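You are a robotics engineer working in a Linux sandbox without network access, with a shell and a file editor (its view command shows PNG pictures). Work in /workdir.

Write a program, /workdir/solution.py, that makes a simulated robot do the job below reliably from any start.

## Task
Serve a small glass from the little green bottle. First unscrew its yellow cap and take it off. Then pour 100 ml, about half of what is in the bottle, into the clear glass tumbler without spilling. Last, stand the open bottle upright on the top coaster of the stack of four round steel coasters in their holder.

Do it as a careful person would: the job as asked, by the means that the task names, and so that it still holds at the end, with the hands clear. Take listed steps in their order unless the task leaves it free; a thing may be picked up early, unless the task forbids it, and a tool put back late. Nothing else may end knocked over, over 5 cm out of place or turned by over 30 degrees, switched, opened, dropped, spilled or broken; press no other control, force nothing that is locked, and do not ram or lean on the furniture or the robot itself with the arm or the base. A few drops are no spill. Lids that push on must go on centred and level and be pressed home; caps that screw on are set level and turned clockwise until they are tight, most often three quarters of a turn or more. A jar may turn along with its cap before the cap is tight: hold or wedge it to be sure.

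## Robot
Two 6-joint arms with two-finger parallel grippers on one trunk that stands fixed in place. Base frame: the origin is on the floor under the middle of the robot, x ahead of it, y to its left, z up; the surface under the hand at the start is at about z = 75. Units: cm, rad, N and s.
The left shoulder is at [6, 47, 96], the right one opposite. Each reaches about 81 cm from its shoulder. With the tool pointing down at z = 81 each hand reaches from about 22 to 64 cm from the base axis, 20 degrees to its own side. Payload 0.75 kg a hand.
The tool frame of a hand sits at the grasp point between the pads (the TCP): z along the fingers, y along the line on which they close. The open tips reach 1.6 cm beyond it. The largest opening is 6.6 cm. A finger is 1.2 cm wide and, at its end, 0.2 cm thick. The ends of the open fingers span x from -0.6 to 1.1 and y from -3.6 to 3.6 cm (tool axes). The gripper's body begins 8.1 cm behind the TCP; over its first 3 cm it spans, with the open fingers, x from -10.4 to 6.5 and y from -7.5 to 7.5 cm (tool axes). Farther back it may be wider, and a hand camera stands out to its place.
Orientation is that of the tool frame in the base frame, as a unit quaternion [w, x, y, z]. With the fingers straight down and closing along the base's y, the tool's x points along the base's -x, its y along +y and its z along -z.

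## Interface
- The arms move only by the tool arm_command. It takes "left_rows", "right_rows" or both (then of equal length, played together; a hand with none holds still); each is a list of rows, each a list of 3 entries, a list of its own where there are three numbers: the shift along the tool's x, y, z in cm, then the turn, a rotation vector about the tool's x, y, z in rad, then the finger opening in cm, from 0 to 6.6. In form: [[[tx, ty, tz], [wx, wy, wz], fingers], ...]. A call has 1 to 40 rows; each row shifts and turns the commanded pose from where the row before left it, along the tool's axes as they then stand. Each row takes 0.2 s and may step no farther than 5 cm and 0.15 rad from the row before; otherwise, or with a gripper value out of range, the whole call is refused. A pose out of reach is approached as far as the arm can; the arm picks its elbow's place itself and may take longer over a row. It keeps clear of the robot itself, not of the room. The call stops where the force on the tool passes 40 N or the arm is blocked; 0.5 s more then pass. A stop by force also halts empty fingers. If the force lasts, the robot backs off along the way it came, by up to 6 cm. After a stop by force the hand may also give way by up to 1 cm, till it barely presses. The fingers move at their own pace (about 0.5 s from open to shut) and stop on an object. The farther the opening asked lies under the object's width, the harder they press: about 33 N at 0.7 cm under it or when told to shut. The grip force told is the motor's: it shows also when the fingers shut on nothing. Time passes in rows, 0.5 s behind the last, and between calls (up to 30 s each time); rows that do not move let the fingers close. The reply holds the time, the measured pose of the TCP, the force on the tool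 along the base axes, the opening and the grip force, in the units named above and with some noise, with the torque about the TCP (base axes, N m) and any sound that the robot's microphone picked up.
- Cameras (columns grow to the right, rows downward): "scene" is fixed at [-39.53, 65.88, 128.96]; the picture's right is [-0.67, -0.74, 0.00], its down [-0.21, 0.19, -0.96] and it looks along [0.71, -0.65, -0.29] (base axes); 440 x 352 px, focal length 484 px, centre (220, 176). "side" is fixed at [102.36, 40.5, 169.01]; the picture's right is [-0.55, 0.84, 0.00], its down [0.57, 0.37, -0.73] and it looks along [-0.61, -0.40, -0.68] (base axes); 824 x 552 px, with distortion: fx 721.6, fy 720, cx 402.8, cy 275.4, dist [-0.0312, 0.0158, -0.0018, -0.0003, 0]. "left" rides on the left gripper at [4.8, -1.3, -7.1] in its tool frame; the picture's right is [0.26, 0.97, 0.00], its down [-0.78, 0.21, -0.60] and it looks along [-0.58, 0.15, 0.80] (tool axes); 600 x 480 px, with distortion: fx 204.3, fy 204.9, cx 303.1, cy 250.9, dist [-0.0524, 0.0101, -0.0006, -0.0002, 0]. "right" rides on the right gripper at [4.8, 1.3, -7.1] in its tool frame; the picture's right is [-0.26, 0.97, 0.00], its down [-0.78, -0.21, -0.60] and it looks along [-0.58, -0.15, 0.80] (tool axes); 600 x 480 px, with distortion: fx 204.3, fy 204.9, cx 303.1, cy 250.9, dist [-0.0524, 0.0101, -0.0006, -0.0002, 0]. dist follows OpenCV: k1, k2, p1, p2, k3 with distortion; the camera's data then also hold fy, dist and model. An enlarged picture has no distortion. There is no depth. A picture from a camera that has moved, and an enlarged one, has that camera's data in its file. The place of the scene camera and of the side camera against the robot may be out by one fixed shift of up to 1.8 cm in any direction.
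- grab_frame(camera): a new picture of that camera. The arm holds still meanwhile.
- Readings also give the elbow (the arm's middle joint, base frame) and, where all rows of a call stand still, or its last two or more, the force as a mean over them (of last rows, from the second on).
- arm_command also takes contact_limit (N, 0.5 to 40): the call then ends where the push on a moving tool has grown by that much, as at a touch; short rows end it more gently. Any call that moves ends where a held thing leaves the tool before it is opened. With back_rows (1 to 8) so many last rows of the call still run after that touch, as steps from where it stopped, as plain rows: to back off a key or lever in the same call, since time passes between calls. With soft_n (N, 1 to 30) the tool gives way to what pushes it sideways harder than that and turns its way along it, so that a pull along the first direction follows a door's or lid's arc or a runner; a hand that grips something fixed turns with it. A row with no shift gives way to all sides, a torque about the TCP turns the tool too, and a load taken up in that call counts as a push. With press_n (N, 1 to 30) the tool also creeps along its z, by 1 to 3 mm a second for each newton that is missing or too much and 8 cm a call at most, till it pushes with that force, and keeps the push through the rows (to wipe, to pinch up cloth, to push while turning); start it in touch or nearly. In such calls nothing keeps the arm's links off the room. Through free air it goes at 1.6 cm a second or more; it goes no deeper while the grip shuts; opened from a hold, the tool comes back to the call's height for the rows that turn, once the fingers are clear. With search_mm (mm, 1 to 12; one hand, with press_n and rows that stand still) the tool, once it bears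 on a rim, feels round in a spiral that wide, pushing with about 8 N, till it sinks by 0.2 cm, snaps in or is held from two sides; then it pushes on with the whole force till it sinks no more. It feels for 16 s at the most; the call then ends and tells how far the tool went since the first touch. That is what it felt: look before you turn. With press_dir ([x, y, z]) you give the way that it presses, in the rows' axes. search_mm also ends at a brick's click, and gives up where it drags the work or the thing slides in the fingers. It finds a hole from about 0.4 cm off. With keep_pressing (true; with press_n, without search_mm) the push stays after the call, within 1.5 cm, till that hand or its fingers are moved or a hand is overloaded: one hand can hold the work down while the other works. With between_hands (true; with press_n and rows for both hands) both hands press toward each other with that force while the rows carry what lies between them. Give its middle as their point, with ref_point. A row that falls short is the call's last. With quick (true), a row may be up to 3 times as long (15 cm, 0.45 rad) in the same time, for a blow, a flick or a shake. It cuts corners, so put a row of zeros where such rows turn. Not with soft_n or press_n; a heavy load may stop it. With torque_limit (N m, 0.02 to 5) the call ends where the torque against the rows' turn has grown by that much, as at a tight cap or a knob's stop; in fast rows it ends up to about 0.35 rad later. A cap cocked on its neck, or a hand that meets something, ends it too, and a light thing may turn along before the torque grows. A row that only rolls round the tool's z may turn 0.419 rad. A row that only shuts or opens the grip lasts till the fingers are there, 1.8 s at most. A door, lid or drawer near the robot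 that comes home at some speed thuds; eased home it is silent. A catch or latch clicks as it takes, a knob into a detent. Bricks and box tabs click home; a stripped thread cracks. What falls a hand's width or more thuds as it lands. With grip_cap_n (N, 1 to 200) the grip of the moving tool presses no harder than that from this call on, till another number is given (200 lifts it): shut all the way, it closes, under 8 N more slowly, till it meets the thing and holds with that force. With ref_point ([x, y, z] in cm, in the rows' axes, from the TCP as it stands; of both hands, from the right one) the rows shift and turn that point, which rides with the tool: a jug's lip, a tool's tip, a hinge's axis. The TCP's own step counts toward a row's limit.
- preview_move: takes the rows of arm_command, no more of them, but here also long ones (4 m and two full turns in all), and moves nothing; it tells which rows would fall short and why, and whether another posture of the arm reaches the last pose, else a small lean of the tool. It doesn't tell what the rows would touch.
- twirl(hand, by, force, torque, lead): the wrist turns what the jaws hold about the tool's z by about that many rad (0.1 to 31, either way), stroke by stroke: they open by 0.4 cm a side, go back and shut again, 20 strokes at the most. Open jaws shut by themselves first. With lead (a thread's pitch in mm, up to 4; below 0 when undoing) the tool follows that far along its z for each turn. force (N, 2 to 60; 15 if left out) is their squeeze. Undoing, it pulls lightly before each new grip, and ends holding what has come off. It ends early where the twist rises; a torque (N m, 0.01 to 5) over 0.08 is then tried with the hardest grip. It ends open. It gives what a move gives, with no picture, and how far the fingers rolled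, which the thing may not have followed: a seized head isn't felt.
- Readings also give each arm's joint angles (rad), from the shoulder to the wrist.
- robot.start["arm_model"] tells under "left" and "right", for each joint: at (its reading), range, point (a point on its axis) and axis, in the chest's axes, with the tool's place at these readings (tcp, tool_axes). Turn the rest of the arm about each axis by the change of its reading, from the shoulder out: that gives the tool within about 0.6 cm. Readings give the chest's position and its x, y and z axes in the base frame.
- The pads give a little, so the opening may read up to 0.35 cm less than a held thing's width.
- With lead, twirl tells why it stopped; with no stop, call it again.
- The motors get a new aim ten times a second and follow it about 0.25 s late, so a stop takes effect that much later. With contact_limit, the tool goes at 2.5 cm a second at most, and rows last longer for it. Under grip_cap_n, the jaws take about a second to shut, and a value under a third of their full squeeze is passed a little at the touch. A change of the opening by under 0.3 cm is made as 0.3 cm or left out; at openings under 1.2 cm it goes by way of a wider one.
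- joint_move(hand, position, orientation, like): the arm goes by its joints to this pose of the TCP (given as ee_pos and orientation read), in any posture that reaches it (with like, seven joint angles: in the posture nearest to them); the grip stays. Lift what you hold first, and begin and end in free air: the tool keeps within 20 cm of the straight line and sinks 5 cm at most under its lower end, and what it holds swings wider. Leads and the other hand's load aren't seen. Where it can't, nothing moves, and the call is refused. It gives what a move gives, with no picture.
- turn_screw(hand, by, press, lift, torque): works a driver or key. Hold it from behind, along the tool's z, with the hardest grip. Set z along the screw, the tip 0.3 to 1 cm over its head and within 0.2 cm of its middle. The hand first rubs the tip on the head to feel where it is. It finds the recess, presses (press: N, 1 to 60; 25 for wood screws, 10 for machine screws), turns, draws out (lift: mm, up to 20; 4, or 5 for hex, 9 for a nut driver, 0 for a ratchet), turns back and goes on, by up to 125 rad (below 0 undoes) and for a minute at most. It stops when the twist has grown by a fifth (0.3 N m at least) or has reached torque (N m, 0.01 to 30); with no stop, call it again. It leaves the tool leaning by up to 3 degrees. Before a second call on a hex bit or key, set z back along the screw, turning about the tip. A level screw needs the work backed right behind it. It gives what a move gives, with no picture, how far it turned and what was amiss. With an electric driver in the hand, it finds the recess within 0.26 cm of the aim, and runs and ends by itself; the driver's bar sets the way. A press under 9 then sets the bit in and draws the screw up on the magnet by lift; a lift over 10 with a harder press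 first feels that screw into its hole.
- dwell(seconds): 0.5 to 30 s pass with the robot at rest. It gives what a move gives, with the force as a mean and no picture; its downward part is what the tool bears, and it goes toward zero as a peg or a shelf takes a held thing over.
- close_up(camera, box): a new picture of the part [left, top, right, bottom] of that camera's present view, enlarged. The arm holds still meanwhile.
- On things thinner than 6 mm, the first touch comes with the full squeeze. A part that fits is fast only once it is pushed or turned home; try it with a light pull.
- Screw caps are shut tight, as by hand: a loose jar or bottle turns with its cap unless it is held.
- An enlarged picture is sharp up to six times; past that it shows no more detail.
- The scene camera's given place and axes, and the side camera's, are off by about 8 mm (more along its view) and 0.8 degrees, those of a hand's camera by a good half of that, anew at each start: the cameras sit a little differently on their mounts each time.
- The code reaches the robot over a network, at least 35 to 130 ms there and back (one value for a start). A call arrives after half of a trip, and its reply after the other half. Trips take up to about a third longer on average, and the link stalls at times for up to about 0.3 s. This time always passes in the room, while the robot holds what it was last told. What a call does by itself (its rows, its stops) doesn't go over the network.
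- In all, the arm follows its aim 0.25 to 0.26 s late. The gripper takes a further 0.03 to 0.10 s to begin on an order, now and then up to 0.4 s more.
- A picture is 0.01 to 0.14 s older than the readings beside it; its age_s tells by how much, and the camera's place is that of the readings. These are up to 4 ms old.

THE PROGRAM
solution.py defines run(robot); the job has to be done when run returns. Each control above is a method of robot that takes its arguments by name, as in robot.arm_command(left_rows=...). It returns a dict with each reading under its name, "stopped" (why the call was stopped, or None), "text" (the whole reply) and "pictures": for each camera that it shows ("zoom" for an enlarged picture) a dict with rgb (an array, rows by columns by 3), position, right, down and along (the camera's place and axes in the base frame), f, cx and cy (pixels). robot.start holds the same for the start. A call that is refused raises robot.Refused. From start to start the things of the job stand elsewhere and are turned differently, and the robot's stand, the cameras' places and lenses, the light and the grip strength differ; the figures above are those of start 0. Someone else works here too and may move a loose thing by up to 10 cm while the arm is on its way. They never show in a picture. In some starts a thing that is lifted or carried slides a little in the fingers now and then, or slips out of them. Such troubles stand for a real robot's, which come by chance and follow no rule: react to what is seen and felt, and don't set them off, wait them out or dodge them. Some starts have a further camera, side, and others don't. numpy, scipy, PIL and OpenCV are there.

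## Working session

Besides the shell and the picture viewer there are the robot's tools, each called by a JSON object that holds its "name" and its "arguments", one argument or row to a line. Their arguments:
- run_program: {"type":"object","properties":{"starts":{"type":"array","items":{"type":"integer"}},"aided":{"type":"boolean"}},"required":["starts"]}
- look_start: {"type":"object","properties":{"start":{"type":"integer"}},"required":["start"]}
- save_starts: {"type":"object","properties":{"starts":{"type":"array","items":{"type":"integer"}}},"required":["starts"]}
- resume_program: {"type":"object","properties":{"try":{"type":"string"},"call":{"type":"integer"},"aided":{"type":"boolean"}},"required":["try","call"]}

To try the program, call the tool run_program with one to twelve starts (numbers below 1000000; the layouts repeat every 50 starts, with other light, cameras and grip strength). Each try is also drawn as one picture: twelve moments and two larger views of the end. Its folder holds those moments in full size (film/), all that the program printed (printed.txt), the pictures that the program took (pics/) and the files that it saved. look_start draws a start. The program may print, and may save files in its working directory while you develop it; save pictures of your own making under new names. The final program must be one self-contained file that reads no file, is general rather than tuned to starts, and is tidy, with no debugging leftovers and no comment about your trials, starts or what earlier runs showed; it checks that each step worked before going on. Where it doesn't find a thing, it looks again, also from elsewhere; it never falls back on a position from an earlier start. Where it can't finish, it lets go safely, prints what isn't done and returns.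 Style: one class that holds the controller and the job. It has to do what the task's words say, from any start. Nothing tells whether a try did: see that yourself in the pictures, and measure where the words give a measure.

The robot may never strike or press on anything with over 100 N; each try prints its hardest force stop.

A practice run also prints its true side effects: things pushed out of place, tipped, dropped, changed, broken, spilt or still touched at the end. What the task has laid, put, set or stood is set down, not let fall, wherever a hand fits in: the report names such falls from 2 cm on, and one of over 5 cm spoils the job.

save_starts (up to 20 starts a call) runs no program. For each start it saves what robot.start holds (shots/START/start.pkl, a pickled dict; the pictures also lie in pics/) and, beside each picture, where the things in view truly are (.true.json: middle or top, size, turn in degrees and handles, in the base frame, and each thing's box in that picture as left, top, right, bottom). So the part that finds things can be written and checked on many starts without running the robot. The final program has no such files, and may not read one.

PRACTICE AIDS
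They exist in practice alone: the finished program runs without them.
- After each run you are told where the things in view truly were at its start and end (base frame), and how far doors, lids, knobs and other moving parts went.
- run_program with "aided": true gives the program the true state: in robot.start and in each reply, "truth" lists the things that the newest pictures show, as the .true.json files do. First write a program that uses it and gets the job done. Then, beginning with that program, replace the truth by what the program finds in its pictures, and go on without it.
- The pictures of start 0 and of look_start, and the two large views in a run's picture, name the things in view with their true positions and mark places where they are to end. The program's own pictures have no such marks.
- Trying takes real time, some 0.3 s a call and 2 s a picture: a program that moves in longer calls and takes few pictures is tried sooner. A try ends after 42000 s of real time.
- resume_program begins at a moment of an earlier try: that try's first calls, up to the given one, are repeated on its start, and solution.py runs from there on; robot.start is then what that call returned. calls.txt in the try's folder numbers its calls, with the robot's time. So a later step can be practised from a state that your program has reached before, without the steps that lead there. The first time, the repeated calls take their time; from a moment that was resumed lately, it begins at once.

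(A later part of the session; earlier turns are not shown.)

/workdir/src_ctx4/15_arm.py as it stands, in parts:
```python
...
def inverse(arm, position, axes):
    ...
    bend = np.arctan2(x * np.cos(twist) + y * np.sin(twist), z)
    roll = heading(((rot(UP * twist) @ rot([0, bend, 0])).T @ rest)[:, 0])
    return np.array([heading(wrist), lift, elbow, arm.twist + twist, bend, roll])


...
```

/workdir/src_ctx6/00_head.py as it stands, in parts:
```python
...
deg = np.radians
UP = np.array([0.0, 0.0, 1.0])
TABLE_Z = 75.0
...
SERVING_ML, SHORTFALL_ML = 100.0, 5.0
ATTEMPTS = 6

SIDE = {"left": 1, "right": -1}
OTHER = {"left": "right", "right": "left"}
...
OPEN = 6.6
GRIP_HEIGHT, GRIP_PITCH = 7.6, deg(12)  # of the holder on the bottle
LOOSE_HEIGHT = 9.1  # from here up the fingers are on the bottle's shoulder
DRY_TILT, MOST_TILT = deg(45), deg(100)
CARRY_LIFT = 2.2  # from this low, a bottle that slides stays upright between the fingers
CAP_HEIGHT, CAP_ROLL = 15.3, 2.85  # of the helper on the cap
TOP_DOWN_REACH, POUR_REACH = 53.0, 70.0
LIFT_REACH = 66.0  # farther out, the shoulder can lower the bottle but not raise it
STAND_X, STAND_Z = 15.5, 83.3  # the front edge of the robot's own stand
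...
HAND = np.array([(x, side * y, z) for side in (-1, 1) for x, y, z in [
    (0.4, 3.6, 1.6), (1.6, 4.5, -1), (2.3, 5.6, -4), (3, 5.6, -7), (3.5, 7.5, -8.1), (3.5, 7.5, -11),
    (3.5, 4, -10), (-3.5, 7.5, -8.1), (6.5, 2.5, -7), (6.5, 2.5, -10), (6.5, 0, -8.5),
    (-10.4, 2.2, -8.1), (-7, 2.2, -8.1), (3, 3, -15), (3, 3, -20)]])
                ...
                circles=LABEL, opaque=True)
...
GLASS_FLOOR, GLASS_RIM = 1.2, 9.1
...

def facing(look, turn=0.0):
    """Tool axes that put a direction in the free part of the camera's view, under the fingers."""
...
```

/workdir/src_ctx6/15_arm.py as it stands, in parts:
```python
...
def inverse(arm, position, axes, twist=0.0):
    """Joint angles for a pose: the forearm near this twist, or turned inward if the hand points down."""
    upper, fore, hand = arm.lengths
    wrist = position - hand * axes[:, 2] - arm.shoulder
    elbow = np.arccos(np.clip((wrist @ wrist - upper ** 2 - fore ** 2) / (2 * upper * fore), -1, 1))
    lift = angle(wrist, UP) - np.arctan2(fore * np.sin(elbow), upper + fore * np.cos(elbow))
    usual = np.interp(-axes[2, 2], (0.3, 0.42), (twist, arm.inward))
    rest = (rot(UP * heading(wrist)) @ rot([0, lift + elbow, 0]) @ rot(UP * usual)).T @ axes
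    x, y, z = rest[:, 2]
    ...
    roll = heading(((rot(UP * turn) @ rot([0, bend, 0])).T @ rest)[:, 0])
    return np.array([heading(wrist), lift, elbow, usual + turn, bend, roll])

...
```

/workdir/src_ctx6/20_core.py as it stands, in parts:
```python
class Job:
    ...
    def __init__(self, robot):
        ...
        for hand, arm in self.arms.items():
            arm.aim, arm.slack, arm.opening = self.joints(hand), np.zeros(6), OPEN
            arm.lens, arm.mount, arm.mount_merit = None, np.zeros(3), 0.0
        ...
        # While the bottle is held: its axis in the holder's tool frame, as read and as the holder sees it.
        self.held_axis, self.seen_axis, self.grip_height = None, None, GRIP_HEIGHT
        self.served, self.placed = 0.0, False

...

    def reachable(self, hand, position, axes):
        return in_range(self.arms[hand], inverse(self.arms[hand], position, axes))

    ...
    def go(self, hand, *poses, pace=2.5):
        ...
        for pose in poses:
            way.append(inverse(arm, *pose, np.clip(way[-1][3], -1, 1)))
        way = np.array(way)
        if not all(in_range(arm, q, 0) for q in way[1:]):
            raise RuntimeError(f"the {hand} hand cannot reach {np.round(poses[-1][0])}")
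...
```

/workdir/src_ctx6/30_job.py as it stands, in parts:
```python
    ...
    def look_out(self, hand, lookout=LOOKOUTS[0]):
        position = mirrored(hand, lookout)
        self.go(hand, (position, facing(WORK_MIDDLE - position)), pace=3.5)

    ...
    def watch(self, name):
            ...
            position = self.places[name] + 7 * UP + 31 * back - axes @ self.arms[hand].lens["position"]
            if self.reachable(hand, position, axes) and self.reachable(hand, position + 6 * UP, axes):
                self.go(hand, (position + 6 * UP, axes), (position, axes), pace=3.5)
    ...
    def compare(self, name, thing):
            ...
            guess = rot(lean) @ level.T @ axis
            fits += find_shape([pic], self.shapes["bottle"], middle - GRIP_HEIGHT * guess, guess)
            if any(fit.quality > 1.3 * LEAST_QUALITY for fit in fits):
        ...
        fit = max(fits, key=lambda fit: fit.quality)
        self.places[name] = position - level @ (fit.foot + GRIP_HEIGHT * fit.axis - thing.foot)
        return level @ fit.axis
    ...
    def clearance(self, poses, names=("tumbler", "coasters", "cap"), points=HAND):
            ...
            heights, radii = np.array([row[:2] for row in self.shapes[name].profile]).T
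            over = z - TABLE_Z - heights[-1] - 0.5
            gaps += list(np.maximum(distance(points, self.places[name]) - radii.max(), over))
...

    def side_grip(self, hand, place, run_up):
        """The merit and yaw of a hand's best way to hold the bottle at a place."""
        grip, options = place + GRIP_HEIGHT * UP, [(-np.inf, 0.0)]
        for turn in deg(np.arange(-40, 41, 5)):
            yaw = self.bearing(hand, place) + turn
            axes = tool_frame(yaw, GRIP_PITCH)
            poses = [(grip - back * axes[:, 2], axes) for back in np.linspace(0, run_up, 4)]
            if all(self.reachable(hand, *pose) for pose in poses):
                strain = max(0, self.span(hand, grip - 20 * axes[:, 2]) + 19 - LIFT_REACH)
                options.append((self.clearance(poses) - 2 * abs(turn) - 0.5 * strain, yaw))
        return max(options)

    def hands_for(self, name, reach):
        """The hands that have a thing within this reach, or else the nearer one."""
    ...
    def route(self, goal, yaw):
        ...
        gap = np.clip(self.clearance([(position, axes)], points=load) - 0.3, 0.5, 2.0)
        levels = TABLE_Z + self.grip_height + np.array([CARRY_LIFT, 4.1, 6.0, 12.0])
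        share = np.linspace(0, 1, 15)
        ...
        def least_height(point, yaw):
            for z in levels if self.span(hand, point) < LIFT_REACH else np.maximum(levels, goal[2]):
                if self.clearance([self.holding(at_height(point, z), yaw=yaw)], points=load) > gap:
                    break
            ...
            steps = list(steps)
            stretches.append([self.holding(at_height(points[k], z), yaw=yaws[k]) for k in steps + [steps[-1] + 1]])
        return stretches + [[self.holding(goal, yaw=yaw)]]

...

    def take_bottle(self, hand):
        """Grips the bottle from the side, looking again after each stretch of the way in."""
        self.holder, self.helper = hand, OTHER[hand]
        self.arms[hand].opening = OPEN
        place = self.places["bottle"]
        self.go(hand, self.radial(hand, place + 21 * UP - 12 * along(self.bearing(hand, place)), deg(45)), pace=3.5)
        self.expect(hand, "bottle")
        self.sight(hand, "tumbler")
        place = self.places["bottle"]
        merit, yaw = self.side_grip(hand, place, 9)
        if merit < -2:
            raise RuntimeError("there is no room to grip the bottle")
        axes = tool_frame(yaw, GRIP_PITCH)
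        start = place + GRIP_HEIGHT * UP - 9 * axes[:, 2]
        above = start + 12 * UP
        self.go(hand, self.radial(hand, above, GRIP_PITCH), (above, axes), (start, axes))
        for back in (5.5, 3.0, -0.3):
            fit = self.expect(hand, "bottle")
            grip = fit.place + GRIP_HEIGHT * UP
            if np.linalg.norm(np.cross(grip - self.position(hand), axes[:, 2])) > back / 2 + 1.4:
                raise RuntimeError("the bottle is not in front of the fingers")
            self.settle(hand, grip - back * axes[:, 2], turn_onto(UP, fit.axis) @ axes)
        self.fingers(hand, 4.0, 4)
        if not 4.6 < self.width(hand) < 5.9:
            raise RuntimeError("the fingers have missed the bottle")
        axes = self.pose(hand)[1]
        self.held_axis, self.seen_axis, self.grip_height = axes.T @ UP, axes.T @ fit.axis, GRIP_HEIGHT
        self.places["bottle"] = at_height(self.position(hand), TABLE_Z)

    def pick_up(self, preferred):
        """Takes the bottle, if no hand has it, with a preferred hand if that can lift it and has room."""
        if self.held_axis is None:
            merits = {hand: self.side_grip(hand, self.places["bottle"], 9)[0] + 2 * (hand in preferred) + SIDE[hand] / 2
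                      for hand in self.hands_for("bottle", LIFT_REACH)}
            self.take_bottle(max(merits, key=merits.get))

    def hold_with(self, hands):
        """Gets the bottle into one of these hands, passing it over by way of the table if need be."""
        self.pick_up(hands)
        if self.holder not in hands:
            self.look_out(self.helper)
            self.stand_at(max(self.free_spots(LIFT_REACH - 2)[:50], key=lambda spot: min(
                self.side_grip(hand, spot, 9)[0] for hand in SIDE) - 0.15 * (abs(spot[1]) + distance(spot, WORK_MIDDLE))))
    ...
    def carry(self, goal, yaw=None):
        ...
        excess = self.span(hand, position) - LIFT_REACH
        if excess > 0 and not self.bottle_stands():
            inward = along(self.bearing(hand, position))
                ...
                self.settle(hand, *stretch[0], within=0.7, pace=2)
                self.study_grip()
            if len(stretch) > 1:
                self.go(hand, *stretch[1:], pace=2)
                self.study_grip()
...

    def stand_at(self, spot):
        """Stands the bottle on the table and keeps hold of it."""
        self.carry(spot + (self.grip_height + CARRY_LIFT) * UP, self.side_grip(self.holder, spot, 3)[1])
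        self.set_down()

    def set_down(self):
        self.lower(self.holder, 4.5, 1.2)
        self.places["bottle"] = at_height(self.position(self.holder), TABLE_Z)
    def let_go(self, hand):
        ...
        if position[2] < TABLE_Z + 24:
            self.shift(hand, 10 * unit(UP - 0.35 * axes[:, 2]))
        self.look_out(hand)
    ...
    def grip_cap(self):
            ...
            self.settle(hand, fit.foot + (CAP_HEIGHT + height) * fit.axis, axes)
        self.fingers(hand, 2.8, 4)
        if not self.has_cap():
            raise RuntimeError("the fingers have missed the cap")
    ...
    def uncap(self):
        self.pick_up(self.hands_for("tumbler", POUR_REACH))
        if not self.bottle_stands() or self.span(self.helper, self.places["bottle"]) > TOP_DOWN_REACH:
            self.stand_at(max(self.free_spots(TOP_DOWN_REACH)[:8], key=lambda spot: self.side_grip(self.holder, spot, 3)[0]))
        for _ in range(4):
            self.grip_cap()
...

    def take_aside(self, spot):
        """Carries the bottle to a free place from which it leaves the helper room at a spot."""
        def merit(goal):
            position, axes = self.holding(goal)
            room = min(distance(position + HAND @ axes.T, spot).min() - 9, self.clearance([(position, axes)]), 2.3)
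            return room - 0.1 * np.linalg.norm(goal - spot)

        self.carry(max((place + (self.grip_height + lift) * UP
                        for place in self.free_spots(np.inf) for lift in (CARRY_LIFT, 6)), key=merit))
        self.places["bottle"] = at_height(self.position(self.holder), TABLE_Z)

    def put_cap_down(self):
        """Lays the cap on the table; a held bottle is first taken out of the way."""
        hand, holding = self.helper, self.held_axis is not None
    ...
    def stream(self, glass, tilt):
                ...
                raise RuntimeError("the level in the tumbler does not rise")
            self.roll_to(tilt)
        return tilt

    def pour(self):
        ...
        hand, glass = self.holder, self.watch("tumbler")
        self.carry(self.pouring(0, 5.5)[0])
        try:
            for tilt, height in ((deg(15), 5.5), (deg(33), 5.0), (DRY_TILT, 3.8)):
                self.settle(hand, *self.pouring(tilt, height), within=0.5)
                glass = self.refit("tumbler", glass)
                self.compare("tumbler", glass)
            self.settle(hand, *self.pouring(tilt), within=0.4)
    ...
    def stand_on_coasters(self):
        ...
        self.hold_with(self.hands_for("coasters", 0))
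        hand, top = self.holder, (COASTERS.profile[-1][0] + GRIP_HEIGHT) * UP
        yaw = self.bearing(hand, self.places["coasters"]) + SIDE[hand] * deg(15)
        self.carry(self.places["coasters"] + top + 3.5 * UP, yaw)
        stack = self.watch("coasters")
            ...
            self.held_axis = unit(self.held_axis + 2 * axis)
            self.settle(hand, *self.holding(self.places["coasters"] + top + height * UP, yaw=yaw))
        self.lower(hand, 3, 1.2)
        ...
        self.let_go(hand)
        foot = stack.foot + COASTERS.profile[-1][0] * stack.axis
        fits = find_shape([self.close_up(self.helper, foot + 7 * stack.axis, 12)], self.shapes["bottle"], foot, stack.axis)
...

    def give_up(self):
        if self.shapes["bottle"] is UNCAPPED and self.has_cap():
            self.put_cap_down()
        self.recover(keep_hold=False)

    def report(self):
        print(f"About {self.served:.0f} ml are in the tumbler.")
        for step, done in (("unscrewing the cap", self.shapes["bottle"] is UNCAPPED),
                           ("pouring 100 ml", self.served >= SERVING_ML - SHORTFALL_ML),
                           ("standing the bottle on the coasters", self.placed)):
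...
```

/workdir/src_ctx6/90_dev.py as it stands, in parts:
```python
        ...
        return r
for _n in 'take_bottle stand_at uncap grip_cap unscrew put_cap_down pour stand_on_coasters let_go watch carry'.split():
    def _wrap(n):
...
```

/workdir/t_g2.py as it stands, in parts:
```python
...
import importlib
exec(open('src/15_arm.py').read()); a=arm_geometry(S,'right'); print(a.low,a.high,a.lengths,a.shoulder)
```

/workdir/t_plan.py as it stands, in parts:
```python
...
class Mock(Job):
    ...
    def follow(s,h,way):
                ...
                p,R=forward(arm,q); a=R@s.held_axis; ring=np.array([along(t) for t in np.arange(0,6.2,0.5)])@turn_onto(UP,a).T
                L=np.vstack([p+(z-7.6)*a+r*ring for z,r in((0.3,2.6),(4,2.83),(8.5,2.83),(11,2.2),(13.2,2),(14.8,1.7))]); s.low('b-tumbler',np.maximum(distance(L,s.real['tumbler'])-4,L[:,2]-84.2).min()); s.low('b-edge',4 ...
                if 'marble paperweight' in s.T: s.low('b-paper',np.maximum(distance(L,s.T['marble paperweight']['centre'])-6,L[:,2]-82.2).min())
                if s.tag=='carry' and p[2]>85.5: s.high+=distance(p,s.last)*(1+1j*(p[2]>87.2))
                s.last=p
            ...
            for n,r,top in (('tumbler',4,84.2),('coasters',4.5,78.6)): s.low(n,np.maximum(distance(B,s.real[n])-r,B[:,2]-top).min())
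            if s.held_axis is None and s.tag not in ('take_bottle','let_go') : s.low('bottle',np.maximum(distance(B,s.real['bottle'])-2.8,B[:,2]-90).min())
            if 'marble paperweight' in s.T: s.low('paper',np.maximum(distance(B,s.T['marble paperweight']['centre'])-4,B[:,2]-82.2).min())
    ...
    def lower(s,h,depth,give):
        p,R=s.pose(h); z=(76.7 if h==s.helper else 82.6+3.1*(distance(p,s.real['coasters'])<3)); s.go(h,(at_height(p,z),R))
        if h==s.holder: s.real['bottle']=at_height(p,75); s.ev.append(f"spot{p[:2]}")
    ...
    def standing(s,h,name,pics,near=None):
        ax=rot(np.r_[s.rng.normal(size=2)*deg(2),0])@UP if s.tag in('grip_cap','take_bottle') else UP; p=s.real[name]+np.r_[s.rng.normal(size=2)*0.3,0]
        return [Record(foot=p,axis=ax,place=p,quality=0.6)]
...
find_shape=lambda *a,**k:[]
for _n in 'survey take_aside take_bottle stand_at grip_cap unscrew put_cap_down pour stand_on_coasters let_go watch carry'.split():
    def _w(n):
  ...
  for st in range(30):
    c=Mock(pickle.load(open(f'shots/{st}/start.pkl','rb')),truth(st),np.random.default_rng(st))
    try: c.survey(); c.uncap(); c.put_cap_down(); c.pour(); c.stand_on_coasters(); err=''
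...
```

View /workdir/v/h.png

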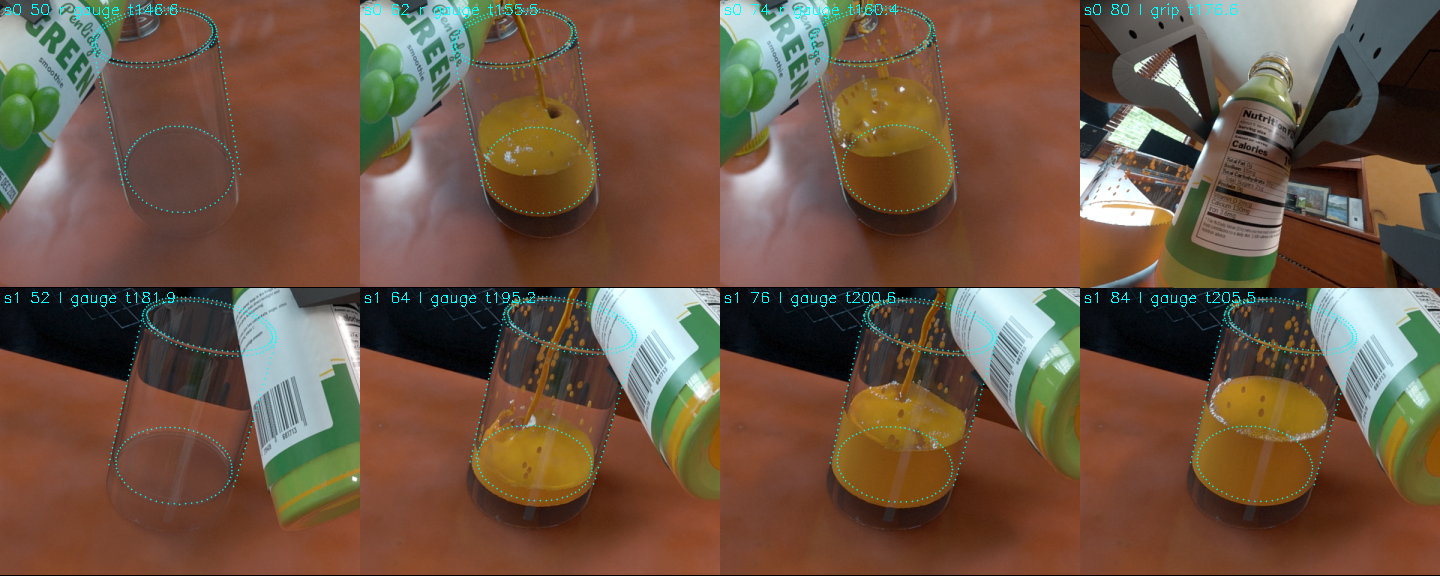

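```bash
cd /workdir; cat > /tmp/ed.py <<'E'
import re
def sub(f, pairs):
    s=open(f).read()
    for a,b in pairs:
        assert s.count(a)==1, (f, a, s.count(a))
        s=s.replace(a,b)
    open(f,'w').write(s)
def method(f, name, new):
    s=open(f).read()
    m=re.search(r'    def %s\(.*?(?=\n    def |\n    # ---- |\Z)'%name, s, re.S); assert m, name
    open(f,'w').write(s[:m.start()]+new.strip('\n')+'\n'*bool(new.strip())+s[m.end()+(not new.strip()):])
E
cat > /tmp/e1.py <<'E'
exec(open('/tmp/ed.py').read())
sub('src/00_head.py',[("""GRIP_HEIGHT, GRIP_PITCH = 7.6, deg(12)  # of the holder on the bottle
LOOSE_HEIGHT = 9.1  # from here up the fingers are on the bottle's shoulder
DRY_TILT, MOST_TILT = deg(45), deg(100)
CARRY_LIFT = 2.2  # from this low, a bottle that slides stays upright between the fingers
""","""CARRYING = Record(height=5.5, pitch=deg(25))  # the grip at the bottle's middle, well below its taper
STEADYING = Record(height=7.6, pitch=deg(12))  # the grip that leaves the helper room at the cap
LOOSE_HEIGHT = 7.0  # a carrying grip that has slid up to here is renewed
CARRY_LIFT = 1.8
DRY_TILT, MOST_TILT = deg(45), deg(108)  # as the holder's roll
"""),("TOP_DOWN_REACH, POUR_REACH = 53.0, 70.0\nLIFT_REACH = 66.0","TOP_DOWN_REACH, POUR_REACH = 52.0, 70.0\nLIFT_REACH = 65.5"),("ATTEMPTS = 6","ATTEMPTS = 8")])
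sub('src/15_arm.py',[('''    """Joint angles for a pose: the forearm near this twist, or turned inward if the hand points down."""''','''    """Joint angles for a pose, or as far toward it as the arm stretches, with the forearm near this twist."""'''),
("""    elbow = np.arccos(np.clip((wrist @ wrist - upper ** 2 - fore ** 2) / (2 * upper * fore), -1, 1))
""","""    elbow = np.arccos(np.clip((wrist @ wrist - upper ** 2 - fore ** 2) / (2 * upper * fore), -1, np.cos(arm.low[2])))
"""),
("""    usual = np.interp(-axes[2, 2], (0.3, 0.42), (twist, arm.inward))
""",""),("rot(UP * usual)","rot(UP * twist)"),("usual + turn","twist + turn")])
sub('src/20_core.py',[("arm.aim, arm.slack, arm.opening = self.joints(hand), np.zeros(6), OPEN","arm.aim, arm.slack, arm.opening, arm.side_on = self.joints(hand), np.zeros(6), OPEN, False"),
("""self.held_axis, self.seen_axis, self.grip_height = None, None, GRIP_HEIGHT
""","""self.held_axis, self.seen_axis = None, None
        self.grip_height, self.lifted = CARRYING.height, False
        self.floor = TABLE_Z  # the table's height in the holder's readings
"""),
("""    def reachable(self, hand, position, axes):
        return in_range(self.arms[hand], inverse(self.arms[hand], position, axes))""","""    def reachable(self, hand, position, axes, twist=0.0):
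        return in_range(self.arms[hand], inverse(self.arms[hand], position, axes, twist))"""),
("way.append(inverse(arm, *pose, np.clip(way[-1][3], -1, 1)))","way.append(inverse(arm, *pose, np.clip(way[-1][3], -1, 1) if arm.side_on else arm.inward))"),
("in_range(arm, q, 0) for q in way[1:]","in_range(arm, q, -0.01) for q in way[1:]")])
f='src/30_job.py'
sub(f,[("""        position = mirrored(hand, lookout)
""","""        position, self.arms[hand].side_on = mirrored(hand, lookout), False
"""),
("if self.reachable(hand, position, axes) and self.reachable(hand, position + 6 * UP, axes):","if all(self.reachable(hand, position + rise * UP, axes, self.arms[hand].inward) for rise in (0, 6)):"),
("middle - GRIP_HEIGHT * guess, guess)","middle - CARRYING.height * guess, guess)"),
("(fit.foot + GRIP_HEIGHT * fit.axis - thing.foot)","(fit.foot + CARRYING.height * fit.axis - thing.foot)"),
("over = z - TABLE_Z - heights[-1] - 0.5","over = z - self.floor - heights[-1] - 0.5"),
("levels = TABLE_Z + self.grip_height + np.array([CARRY_LIFT, 4.1, 6.0, 12.0])","levels = self.floor + self.grip_height + np.array([CARRY_LIFT, 4.1, 6.2, 8.3, 12.0])"),
("self.shift(hand, 10 * unit(UP - 0.35 * axes[:, 2]))","self.shift(hand, 11 * unit(UP - 0.7 * axes[:, 2]))"),
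("""        self.fingers(hand, 2.8, 4)
""","""        if not self.reachable(hand, fit.foot + CAP_HEIGHT * fit.axis, axes):
            raise RuntimeError("the cap is out of reach")
        self.fingers(hand, 2.8, 4)
"""),
("""        if not self.bottle_stands() or self.span(self.helper, self.places["bottle"]) > TOP_DOWN_REACH:
            self.stand_at(max(self.free_spots(TOP_DOWN_REACH)[:8], key=lambda spot: self.side_grip(self.holder, spot, 3)[0]))
""","""        if self.lifted or self.span(self.helper, self.places["bottle"]) > TOP_DOWN_REACH + 1:
            self.stand_at(max(self.free_spots(TOP_DOWN_REACH)[:8], key=lambda spot: self.side_grip(self.holder, spot, 4)[0]))
        self.regrip(STEADYING)
"""),
("""        hand, top = self.holder, (COASTERS.profile[-1][0] + GRIP_HEIGHT) * UP
""","""        hand, stack_height = self.holder, COASTERS.profile[-1][0]
        top = (stack_height + CARRYING.height) * UP
"""),
("""self.carry(self.places["coasters"] + top + 3.5 * UP, yaw)""","""self.carry(self.places["coasters"], stack_height + 3.1, yaw)"""),
("foot = stack.foot + COASTERS.profile[-1][0] * stack.axis","foot = stack.foot + stack_height * stack.axis"),
("""        self.carry(self.pouring(0, 5.5)[0])
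""","""        start, axes = self.pouring(0)
        self.carry(start, GLASS_RIM + 5.0 - CARRYING.height, heading(axes[:, 2]))
"""),
("((deg(15), 5.5), (deg(33), 5.0), (DRY_TILT, 3.8))","((deg(15), 5.0), (deg(33), 4.7), (DRY_TILT, 3.7))"),
("""                glass = self.refit("tumbler", glass)
""","""                self.study_grip()
                glass = self.refit("tumbler", glass)
"""),
("""            self.roll_to(tilt)
        return tilt""","""            self.roll_to(tilt)
            self.study_grip()
        return tilt"""),
])
method(f,'side_grip','''
    def side_grip(self, hand, place, run_up):
        """The merit and yaw of a hand's best way to hold the bottle at a place."""
        options = [(-np.inf, 0.0)]
        for turn in deg(np.arange(-40, 41, 5)):
            yaw = self.bearing(hand, place) + turn
            poses = [gripping(place, CARRYING, yaw, back) for back in np.linspace(0, run_up, 4)]
            poses += [gripping(place, STEADYING, yaw, back) for back in (0, 4) if self.shapes["bottle"] is CAPPED]
            if all(self.reachable(hand, *pose) for pose in poses):
                strain = max(0, self.span(hand, place - 19 * along(yaw)) + 19 - LIFT_REACH)
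                options.append((self.clearance(poses) - 2 * abs(turn) - 0.5 * strain, yaw))
        return max(options)
''')
method(f,'holding','''
    def holding(self, position, yaw, tilt=0.0, lean=0.0):
        """The holder's pose that has the bottle upright, or tipped to the hand's outer side, or leaning back."""
        roll = -heading(-self.held_axis) - SIDE[self.holder] * tilt
        return position, tool_frame(yaw, np.arcsin(-self.held_axis[2]) - lean, roll)
''')
method(f,'sparing','''
    def sparing(self, position, yaw, tilt=0.0, least_lean=0.0):
        """As holding; far out, it leans back so far that the shoulder need not raise the bottle."""
        hand = self.holder
        for lean in np.arange(least_lean, deg(30), deg(1)):
            pose = self.holding(position, yaw, tilt, lean)
            if self.span(hand, position) < LIFT_REACH or inverse(self.arms[hand], *pose)[1] > self.joints(hand)[1] - 0.005:
                break
        return pose
''')
method(f,'pouring','''
    def pouring(self, tilt, height=3.7):
        """The holder's pose beside the tumbler's rim, from which the bottle tips squarely across the arm."""
        hand, rim = self.holder, self.places["tumbler"] + GLASS_RIM * UP
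        bearing, share = self.bearing(hand, rim), min(1.0, tilt / DRY_TILT)
        position = rim + height * UP - (13.0 - 3.4 * share) * along(bearing + SIDE[hand] * np.pi / 2)
        return self.sparing(position, bearing - SIDE[hand] * deg(23), tilt, share * deg(13))
''')
sub(f,[("self.holding(at_height(point, z), yaw=yaw)","self.holding(at_height(point, z), yaw)"),("yaw=yaws[k]","yaws[k]"),("self.holding(goal, yaw=yaw)","self.holding(goal, yaw)"),("height * UP, yaw=yaw))","height * UP, yaw))")])
method(f,'take_bottle','''
    def take_bottle(self, hand):
        """Finds the standing bottle with a hand's own camera and grips it from the side."""
        self.holder, self.helper = hand, OTHER[hand]
        self.arms[hand].opening = OPEN
        place = self.places["bottle"]
        self.go(hand, self.radial(hand, place + 21 * UP - 12 * along(self.bearing(hand, place)), deg(45)), pace=3.5)
        self.expect(hand, "bottle")
        self.sight(hand, "tumbler")
        merit, yaw = self.side_grip(hand, self.places["bottle"], 9)
        if merit < -2:
            raise RuntimeError("there is no room to grip the bottle")
        start, axes = gripping(self.places["bottle"], CARRYING, yaw, 9)
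        above = start + 11 * UP
        self.arms[hand].side_on = True
        self.go(hand, self.radial(hand, above, deg(10)), (above, tool_frame(yaw, deg(10))), (start, axes))
        self.close_in(CARRYING, yaw, (5.5, 3.0, -0.3))

    def close_in(self, grip, yaw, stages):
        """Shuts the holder on the bottle, looking again before each stage of the way in."""
        hand = self.holder
        for back in stages:
            fit = self.expect(hand, "bottle")
            position, axes = gripping(fit.place, grip, yaw, back)
            if abs((position - self.position(hand)) @ axes[:, 1]) > back / 2 + 1.4:
                raise RuntimeError("the bottle is not in front of the fingers")
            self.settle(hand, position, turn_onto(UP, fit.axis) @ axes)
        self.fingers(hand, 4.0, 4)
        if not 4.6 < self.width(hand) < 5.9:
            raise RuntimeError("the fingers have missed the bottle")
        position, axes = self.pose(hand)
        self.held_axis, self.seen_axis = axes.T @ UP, axes.T @ fit.axis
        self.floor, self.grip_height, self.lifted = fit.place[2], position[2] - fit.place[2], False
        self.places["bottle"] = at_height(position, TABLE_Z)

    def regrip(self, grip):
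        """Opens the holder round the standing bottle and takes it anew."""
        hand, (position, axes) = self.holder, self.pose(self.holder)
        yaw, self.held_axis = heading(axes[:, 2]), None
        self.fingers(hand, OPEN)
        self.go(hand, gripping(position - self.grip_height * UP, grip, yaw, 4), pace=1.5)
        self.close_in(grip, yaw, (2.5, -0.3))
''')
method(f,'carry','''
    def carry(self, place, lift, yaw):
        """Takes the upright bottle to a height over a place, looking at the grip after each stretch."""
        if not self.lifted and self.grip_height > CARRYING.height + 1:
            self.regrip(CARRYING)
        hand, (position, axes) = self.holder, self.pose(self.holder)
        excess = self.span(hand, position) - LIFT_REACH
        if self.lifted and excess > 0:
            inward = along(self.bearing(hand, position))
            self.go(hand, *(self.sparing(position - back * inward, heading(axes[:, 2]))
                            for back in np.linspace(0, excess, 4)[1:]), pace=1.5)
        self.lifted = True
        for stretch in self.route(at_height(place, self.floor + self.grip_height + lift), yaw):
            if abs(stretch[0][0][2] - self.position(hand)[2]) > 0.8:
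                self.settle(hand, *stretch[0], within=0.7, pace=2)
                self.study_grip()
            if len(stretch) > 1:
                self.go(hand, *stretch[1:], pace=1.7)
                self.study_grip()
''')
method(f,'bottle_stands','')
method(f,'set_down','')
method(f,'stand_at','''
    def stand_at(self, spot):
        """Stands the bottle on the table and keeps hold of it."""
        self.carry(spot, CARRY_LIFT, self.side_grip(self.holder, spot, 4)[1])
        self.lower(self.holder, 4.5, 1.2)
        self.places["bottle"], self.lifted = at_height(self.position(self.holder), TABLE_Z), False
''')
method(f,'take_aside','''
    def take_aside(self, spot):
        """Carries the bottle to a free place from which it leaves the helper room at a spot."""
        def merit(place, lift, yaw):
            position, axes = gripping(place + lift * UP, CARRYING, yaw)
            room = min(distance(position + HAND @ axes.T, spot).min() - 9, self.clearance([(position, axes)]), 2.3)
            return room - 0.1 * (distance(place, spot) + lift)

        goals = [(place, lift, self.bearing(self.holder, place))
                 for place in self.free_spots(np.inf) for lift in (CARRY_LIFT, 6.2)]
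        self.carry(*max(goals, key=lambda goal: merit(*goal)))
        self.places["bottle"] = at_height(self.position(self.holder), TABLE_Z)
''')
method(f,'recover','''
    def recover(self):
        """After a mishap: stands a held bottle on the table and clears the empty hands away."""
        if self.shapes["bottle"] is CAPPED or not self.has_cap():
            self.let_go(self.helper)
        if self.held_axis is None:
            self.let_go(self.holder)
        elif self.lifted:
            self.stand_at(max(self.free_spots(np.inf)[:60], key=lambda spot: (
                self.side_grip(self.holder, spot, 4)[0] - 0.15 * distance(spot, self.position(self.holder)))))
''')
method(f,'give_up','''
    def give_up(self):
        try:
            if self.shapes["bottle"] is UNCAPPED and self.has_cap():
                self.put_cap_down()
        finally:
            self.recover()
            self.let_go(self.holder)
''')
sub('src/00_head.py',[('''def facing(look''','''def gripping(foot, grip, yaw, back=0.0):
    """The pose of a hand that is so far short of a grip on the bottle with its foot here."""
    axes = tool_frame(yaw, grip.pitch)
    return foot + grip.height * UP - back * axes[:, 2], axes


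def facing(look''')])
sub('src/90_dev.py',[("'take_bottle stand_at uncap","'take_bottle regrip stand_at uncap")])
sub('t_plan.py',[("(z-7.6)*a","(z-s.grip_height)*a"),("p[2]>85.5","p[2]>83.2"),("p[2]>87.2","p[2]>85.2"),("82.6+3.1*","75+s.grip_height+3.1*"),("('take_bottle','let_go') :","('take_bottle','let_go','regrip') :"),("in('grip_cap','take_bottle')","in('grip_cap','take_bottle','regrip')"),("'survey take_aside","'survey regrip take_aside"),("(60,88)","(60,95)"),
("            O=body","            if s.tag in('carry','pour','regrip','take_bottle') and s.arms[h].side_on: s.low('twist',1.2-abs(q[3])+1.5)\n            if s.tag in('grip_cap','unscrew','put_cap_down','watch','pour'): s.low('elbow',q[2]+0.8)\n            O=body")])
E
python3 /tmp/e1.py && ./mk.sh exp_damp.py && grep -n "GRIP_HEIGHT\|GRIP_PITCH\|bottle_stands\|set_down" solution.py; python3 t_plan.py
```

```text
1136 solution.py
0 128s high51/44 left spot[33.3 -4.1] cap[33.3 -4.1] aside[30.3  9.4] l-t l-c spot[45.7 13.9] {'coasters': (1.3, 'take_bottle'), 'twist': (1.2, 'carry'), 'torque': (1.7, 'carry'), 'upright': (-28.0, 'carry'), 'b-edge': (-3.5, 'pour')} 
1 142s high17/17 right spot[37.6  6.3] cap[37.6  6.3] aside[31.6 -4.2] r-t spot[48.3  0.3] left l-c spot[45.5 19. ] {'torque': (3.8, 'pour'), 'b-edge': (2.1, 'carry')} 
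2 124s high19/18 left spot[37.5 -6. ] cap[37.5 -6. ] aside[31.5  4.5] l-t l-c spot[45.7 18.8] {'twist': (1.3, 'carry'), 'torque': (5.9, 'carry'), 'elbow': (1.4, 'watch')} 
3 139s high17/12 right spot[37.4  6.3] cap[37.4  6.3] aside[31.4 -4.2] r-t spot[35.5 -1.3] left l-c spot[45.7 14. ] {} 
4 105s high26/26 left cap[34.2 -3.4] aside[31.2 10.1] l-t l-c spot[46.2 18.8] {} 
5 119s high12/12 left spot[37.3 -5.5] cap[37.3 -5.5] aside[31.3  5. ] l-t l-c spot[45.7 18.8] {'coasters': (0.8, 'take_bottle')} 
6 143s high30/29 right spot[37.7  6.8] cap[37.7  6.8] aside[31.7 -3.7] r-t spot[36.1 -0.8] left l-c spot[45.7 13.8] {} 
7 113s high39/32 left cap[35.  -4.8] aside[30.5  7.2] l-t l-c spot[46.1 13.9] {'b-edge': (3.5, 'carry')} 
8 148s high28/24 right spot[37.3  6.2] cap[37.3  6.2] aside[31.3 -4.3] r-t spot[34.6 -2.8] left l-c spot[46.  14.1] {'twist': (1.0, 'carry'), 'torque': (5.8, 'carry'), 'upright': (-29.0, 'carry')} 
9 143s high24/20 right spot[37.9  6.1] cap[37.9  6.1] aside[31.9 -4.4] r-t spot[33.5 -0.2] left l-c spot[46.  13.8] {'twist': (1.4, 'carry'), 'torque': (3.3, 'carry')} 
10 129s high53/42 left spot[32.9 -3.7] cap[32.9 -3.7] aside[31.4  9.8] l-t l-c spot[45.7 14. ] {'torque': (3.1, 'carry'), 'b-edge': (-3.6, 'pour')} 
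11 122s high28/19 left spot[36.4 -5.5] cap[36.4 -5.5] aside[30.4  5. ] l-t l-c spot[46.4 13.7] {'twist': (1.3, 'carry'), 'torque': (3.2, 'pour')} 
12 141s high21/17 right spot[37.9  6.7] cap[37.9  6.7] aside[31.9 -3.8] r-t spot[36.2 -2.5] left l-c spot[45.7 14.2] {'torque': (4.9, 'pour')} 
13 147s high25/21 right spot[38.6  7.4] cap[38.6  7.4] aside[32.6 -3.1] r-t spot[35.4 -1.4] left l-c spot[46.3 13.7] {'twist': (1.2, 'carry'), 'upright': (-27.0, 'carry'), 'b-edge': (3.4, 'carry')} 
14 123s high47/35 left spot[37.4 -5.9] cap[37.4 -5.9] aside[31.4  4.6] l-t l-c spot[46.1 19.2] {'twist': (1.3, 'carry'), 'b-edge': (-2.5, 'carry')} 
15 133s high27/26 left spot[36.1 -5. ] cap[36.1 -5. ] aside[30.1  5.5] l-t l-c spot[46.1 19. ] {'twist': (1.2, 'carry'), 'torque': (-2.9, 'pour'), 'upright': (-29.0, 'carry')} 
16 123s high28/27 left spot[36.4 -5.2] cap[36.4 -5.2] aside[30.4  5.3] l-t l-c spot[45.6 19.3] {} 
17 131s high29/19 left spot[35.9 -4.8] cap[35.9 -4.8] aside[31.4  7.2] l-t l-c spot[46.3 18.8] {'b-edge': (2.8, 'carry')} 
18 118s high15/15 left spot[37.6 -5.8] cap[37.6 -5.8] aside[31.6  4.7] l-t l-c spot[46.1 18.8] {} 
19 144s high37/21 right spot[38.4  6.4] cap[38.4  6.4] aside[32.4 -4.1] r-t spot[36.8 -2.7] left l-c spot[45.9 13.7] {'twist': (1.3, 'carry'), 'torque': (-0.3, 'pour'), 'upright': (-28.0, 'carry')} 
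20 145s high36/18 right spot[37.5  6.5] cap[37.5  6.5] aside[31.5 -4. ] r-t spot[35.8 -0.9] left l-c spot[46.  18.8] {'twist': (1.4, 'carry'), 'torque': (4.4, 'pour'), 'b-edge': (2.1, 'carry'), 'elbow': (1.4, 'watch')} 
21 126s high37/32 left cap[36.  -5.3] aside[30.   5.2] l-t l-c spot[46.  14.1] {'b-edge': (2.5, 'carry')} 
22 137s high38/29 left spot[37.1 -6.5] cap[37.1 -6.5] aside[31.1  4. ] l-t l-c spot[45.9 14.1] {'twist': (1.1, 'carry'), 'b-edge': (1.7, 'carry')} 
23 138s high15/11 right spot[37.7  7.2] cap[37.7  7.2] aside[31.7 -3.3] r-t spot[36.4 -0.3] left l-c spot[45.8 13.8] {} 
24 174s high17/13 left spot[38.9 -6.7] cap[38.9 -6.7] aside[32.9  3.8] spot[37.4  2.3] right r-t spot[36.1  2.1] left l-c spot[46.  19.1] {'coasters': (1.0, 'take_bottle'), 'b-edge': (3.6, 'carry')} 
25 136s high16/10 right spot[38.3  7.4] cap[38.3  7.4] aside[32.3 -3.1] r-t spot[36.7 -1.4] left l-c spot[46.1 13.9] {} 
26 142s high21/16 right spot[38.2  6.6] cap[38.2  6.6] aside[32.2 -3.9] r-t spot[36.9 -0.9] left l-c spot[46.1 19.1] {'b-edge': (2.6, 'carry')} 
27 115s high28/27 left cap[36.6 -5.2] aside[30.6  5.3] l-t l-c spot[46.5 14.1] {} 
28 142s high20/15 right spot[38.2  7.5] cap[38.2  7.5] aside[32.2 -3. ] r-t spot[36.3 -1.5] left l-c spot[45.8 14.3] {} 
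29 133s high35/27 left spot[35.4 -4.5] cap[35.4 -4.5] aside[30.9  7.5] l-t l-c spot[46.4 18.9] {'twist': (1.3, 'carry'), 'b-edge': (2.9, 'pour')} 
```

```bash
cd /workdir; cat > t_r.py <<'E'
from t_plan import *
class M(Mock):
    def route(s,goal,yaw):
        r=super().route(goal,yaw); print('   ',s.holder[0],s.position(s.holder)[:2],*[f"h{x[0][0][2]-80.5:.1f}>{x[-1][0][:2]}" for x in r],f'yaw{np.degrees(yaw-s.bearing(s.holder,goal)):.0f}'); return r
for st in map(int,sys.argv[1:]):
    c=M(pickle.load(open(f'shots/{st}/start.pkl','rb')),truth(st),np.random.default_rng(st)); print(st,{k:v[:2] for k,v in c.real.items()})
    c.survey(); c.uncap(); c.put_cap_down(); c.pour(); c.stand_on_coasters()
E
python3 t_r.py 0 7 14 6 1 21
```

```text
0 {'bottle': array([49.3,  3.4]), 'tumbler': array([ 44.4, -10.3]), 'coasters': array([46., 14.])}
    l [49.2  3.2] h1.7>[33.3 -4.1] h1.7>[33.3 -4.1] yaw0
    l [33.  -4.2] h1.7>[30.3  9.4] h1.7>[30.3  9.4] yaw0
    l [30.3  9.4] h1.7>[31.   3.7] h6.1>[32.5 -7.8] h4.0>[ 33.  -11.6] h8.5>[ 33.8 -17.4] h8.5>[ 33.8 -17.4] yaw-12
    l [ 31.8 -13.2] h1.7>[ 31.2 -10.4] h4.0>[30.7 -7.7] h6.1>[31.  2.] h1.7>[36.4  9. ] h8.2>[46.  13.8] h6.1>[46.  13.8] yaw15
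7 {'bottle': array([34.1, -9.3]), 'tumbler': array([48.6, -2. ]), 'coasters': array([46., 14.])}
    l [34.2 -9.3] h1.7>[30.5  7.2] h1.7>[30.5  7.2] yaw0
    l [30.5  7.2] h1.7>[30.2 -0.6] h6.1>[34.7 -7.7] h4.0>[37.4 -9.5] h8.5>[ 38.8 -10.3] h8.5>[ 38.8 -10.3] yaw-12
    l [ 38.3 -10. ] h4.0>[37.2 -7.7] h6.1>[34.1  2.6] h1.7>[37.8  8.9] h8.2>[45.9 13.8] h6.1>[45.9 13.8] yaw15
14 {'bottle': array([34.4,  1.9]), 'tumbler': array([50.6, -3. ]), 'coasters': array([46., 19.])}
    l [34.8  1.7] h1.7>[37.4 -5.9] h1.7>[37.4 -5.9] yaw0
    l [37.4 -5.9] h1.7>[31.4  4.6] h1.7>[31.4  4.6] yaw0
    l [31.4  4.6] h1.7>[29.8  0.5] h4.0>[29.3 -7.7] h1.7>[31.3 -9.7] h4.0>[ 34.6 -11. ] h8.5>[ 41.  -12.1] h8.5>[ 41.  -12.1] yaw-12
    l [39.5 -9.3] h6.1>[34.8  2.2] h1.7>[38.  11.9] h8.2>[43.7 16.9] h11.9>[45.9 18.4] h6.1>[45.9 18.4] yaw15
6 {'bottle': array([ 40.4, -11.3]), 'tumbler': array([50.7, -0.9]), 'coasters': array([46., 14.])}
    r [ 40.7 -11. ] h1.7>[37.7  6.8] h1.7>[37.7  6.8] yaw0
    r [37.4  6.6] h1.7>[31.7 -3.7] h1.7>[31.7 -3.7] yaw0
    r [31.7 -3.7] h1.7>[31.  8.] h6.1>[37.1  8.7] h8.2>[39.1  8.6] h8.5>[41.2  8.3] h8.5>[41.2  8.3] yaw12
    r [41.1  8.3] h8.2>[40.   6.3] h6.1>[36.8  0.5] h1.7>[36.1 -0.8] h1.7>[36.1 -0.8] yaw0
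    l [36.3 -1.2] h1.7>[44.4  4.4] h6.1>[45.8  9.5] h8.2>[45.7 14.1] h6.1>[45.7 14.1] yaw15
1 {'bottle': array([38.5,  0.8]), 'tumbler': array([59.4, -6.1]), 'coasters': array([46., 19.])}
    r [39.3  0.7] h1.7>[37.6  6.3] h1.7>[37.6  6.3] yaw0
    r [38.   6.2] h1.7>[31.6 -4.2] h1.7>[31.6 -4.2] yaw0
    r [31.6 -4.2] h1.7>[49.6  1.4] h8.5>[51.8  4.2] h8.5>[51.8  4.2] yaw12
    r [49.6  1.9] h1.7>[48.3  0.3] h1.7>[48.3  0.3] yaw0
    l [48.6 -0.1] h1.7>[43.3 10.2] h6.1>[45.4 17.4] h11.9>[46.1 18.8] h6.1>[46.1 18.8] yaw15
21 {'bottle': array([33.1, -9.4]), 'tumbler': array([50.7, -1.4]), 'coasters': array([46., 14.])}
    l [ 33.5 -10.2] h1.7>[30.   5.2] h1.7>[30.   5.2] yaw0
    l [30.   5.2] h1.7>[36.9  1.7] h6.1>[40.6 -5.5] h4.0>[40.8 -7. ] h8.5>[ 40.9 -10.2] h8.5>[ 40.9 -10.2] yaw-12
    l [40.5 -8.7] h4.0>[39.1 -6.7] h6.1>[35.3  1.1] h1.7>[38.1  9.2] h8.2>[45.7 14.4] h6.1>[45.7 14.4] yaw15
```

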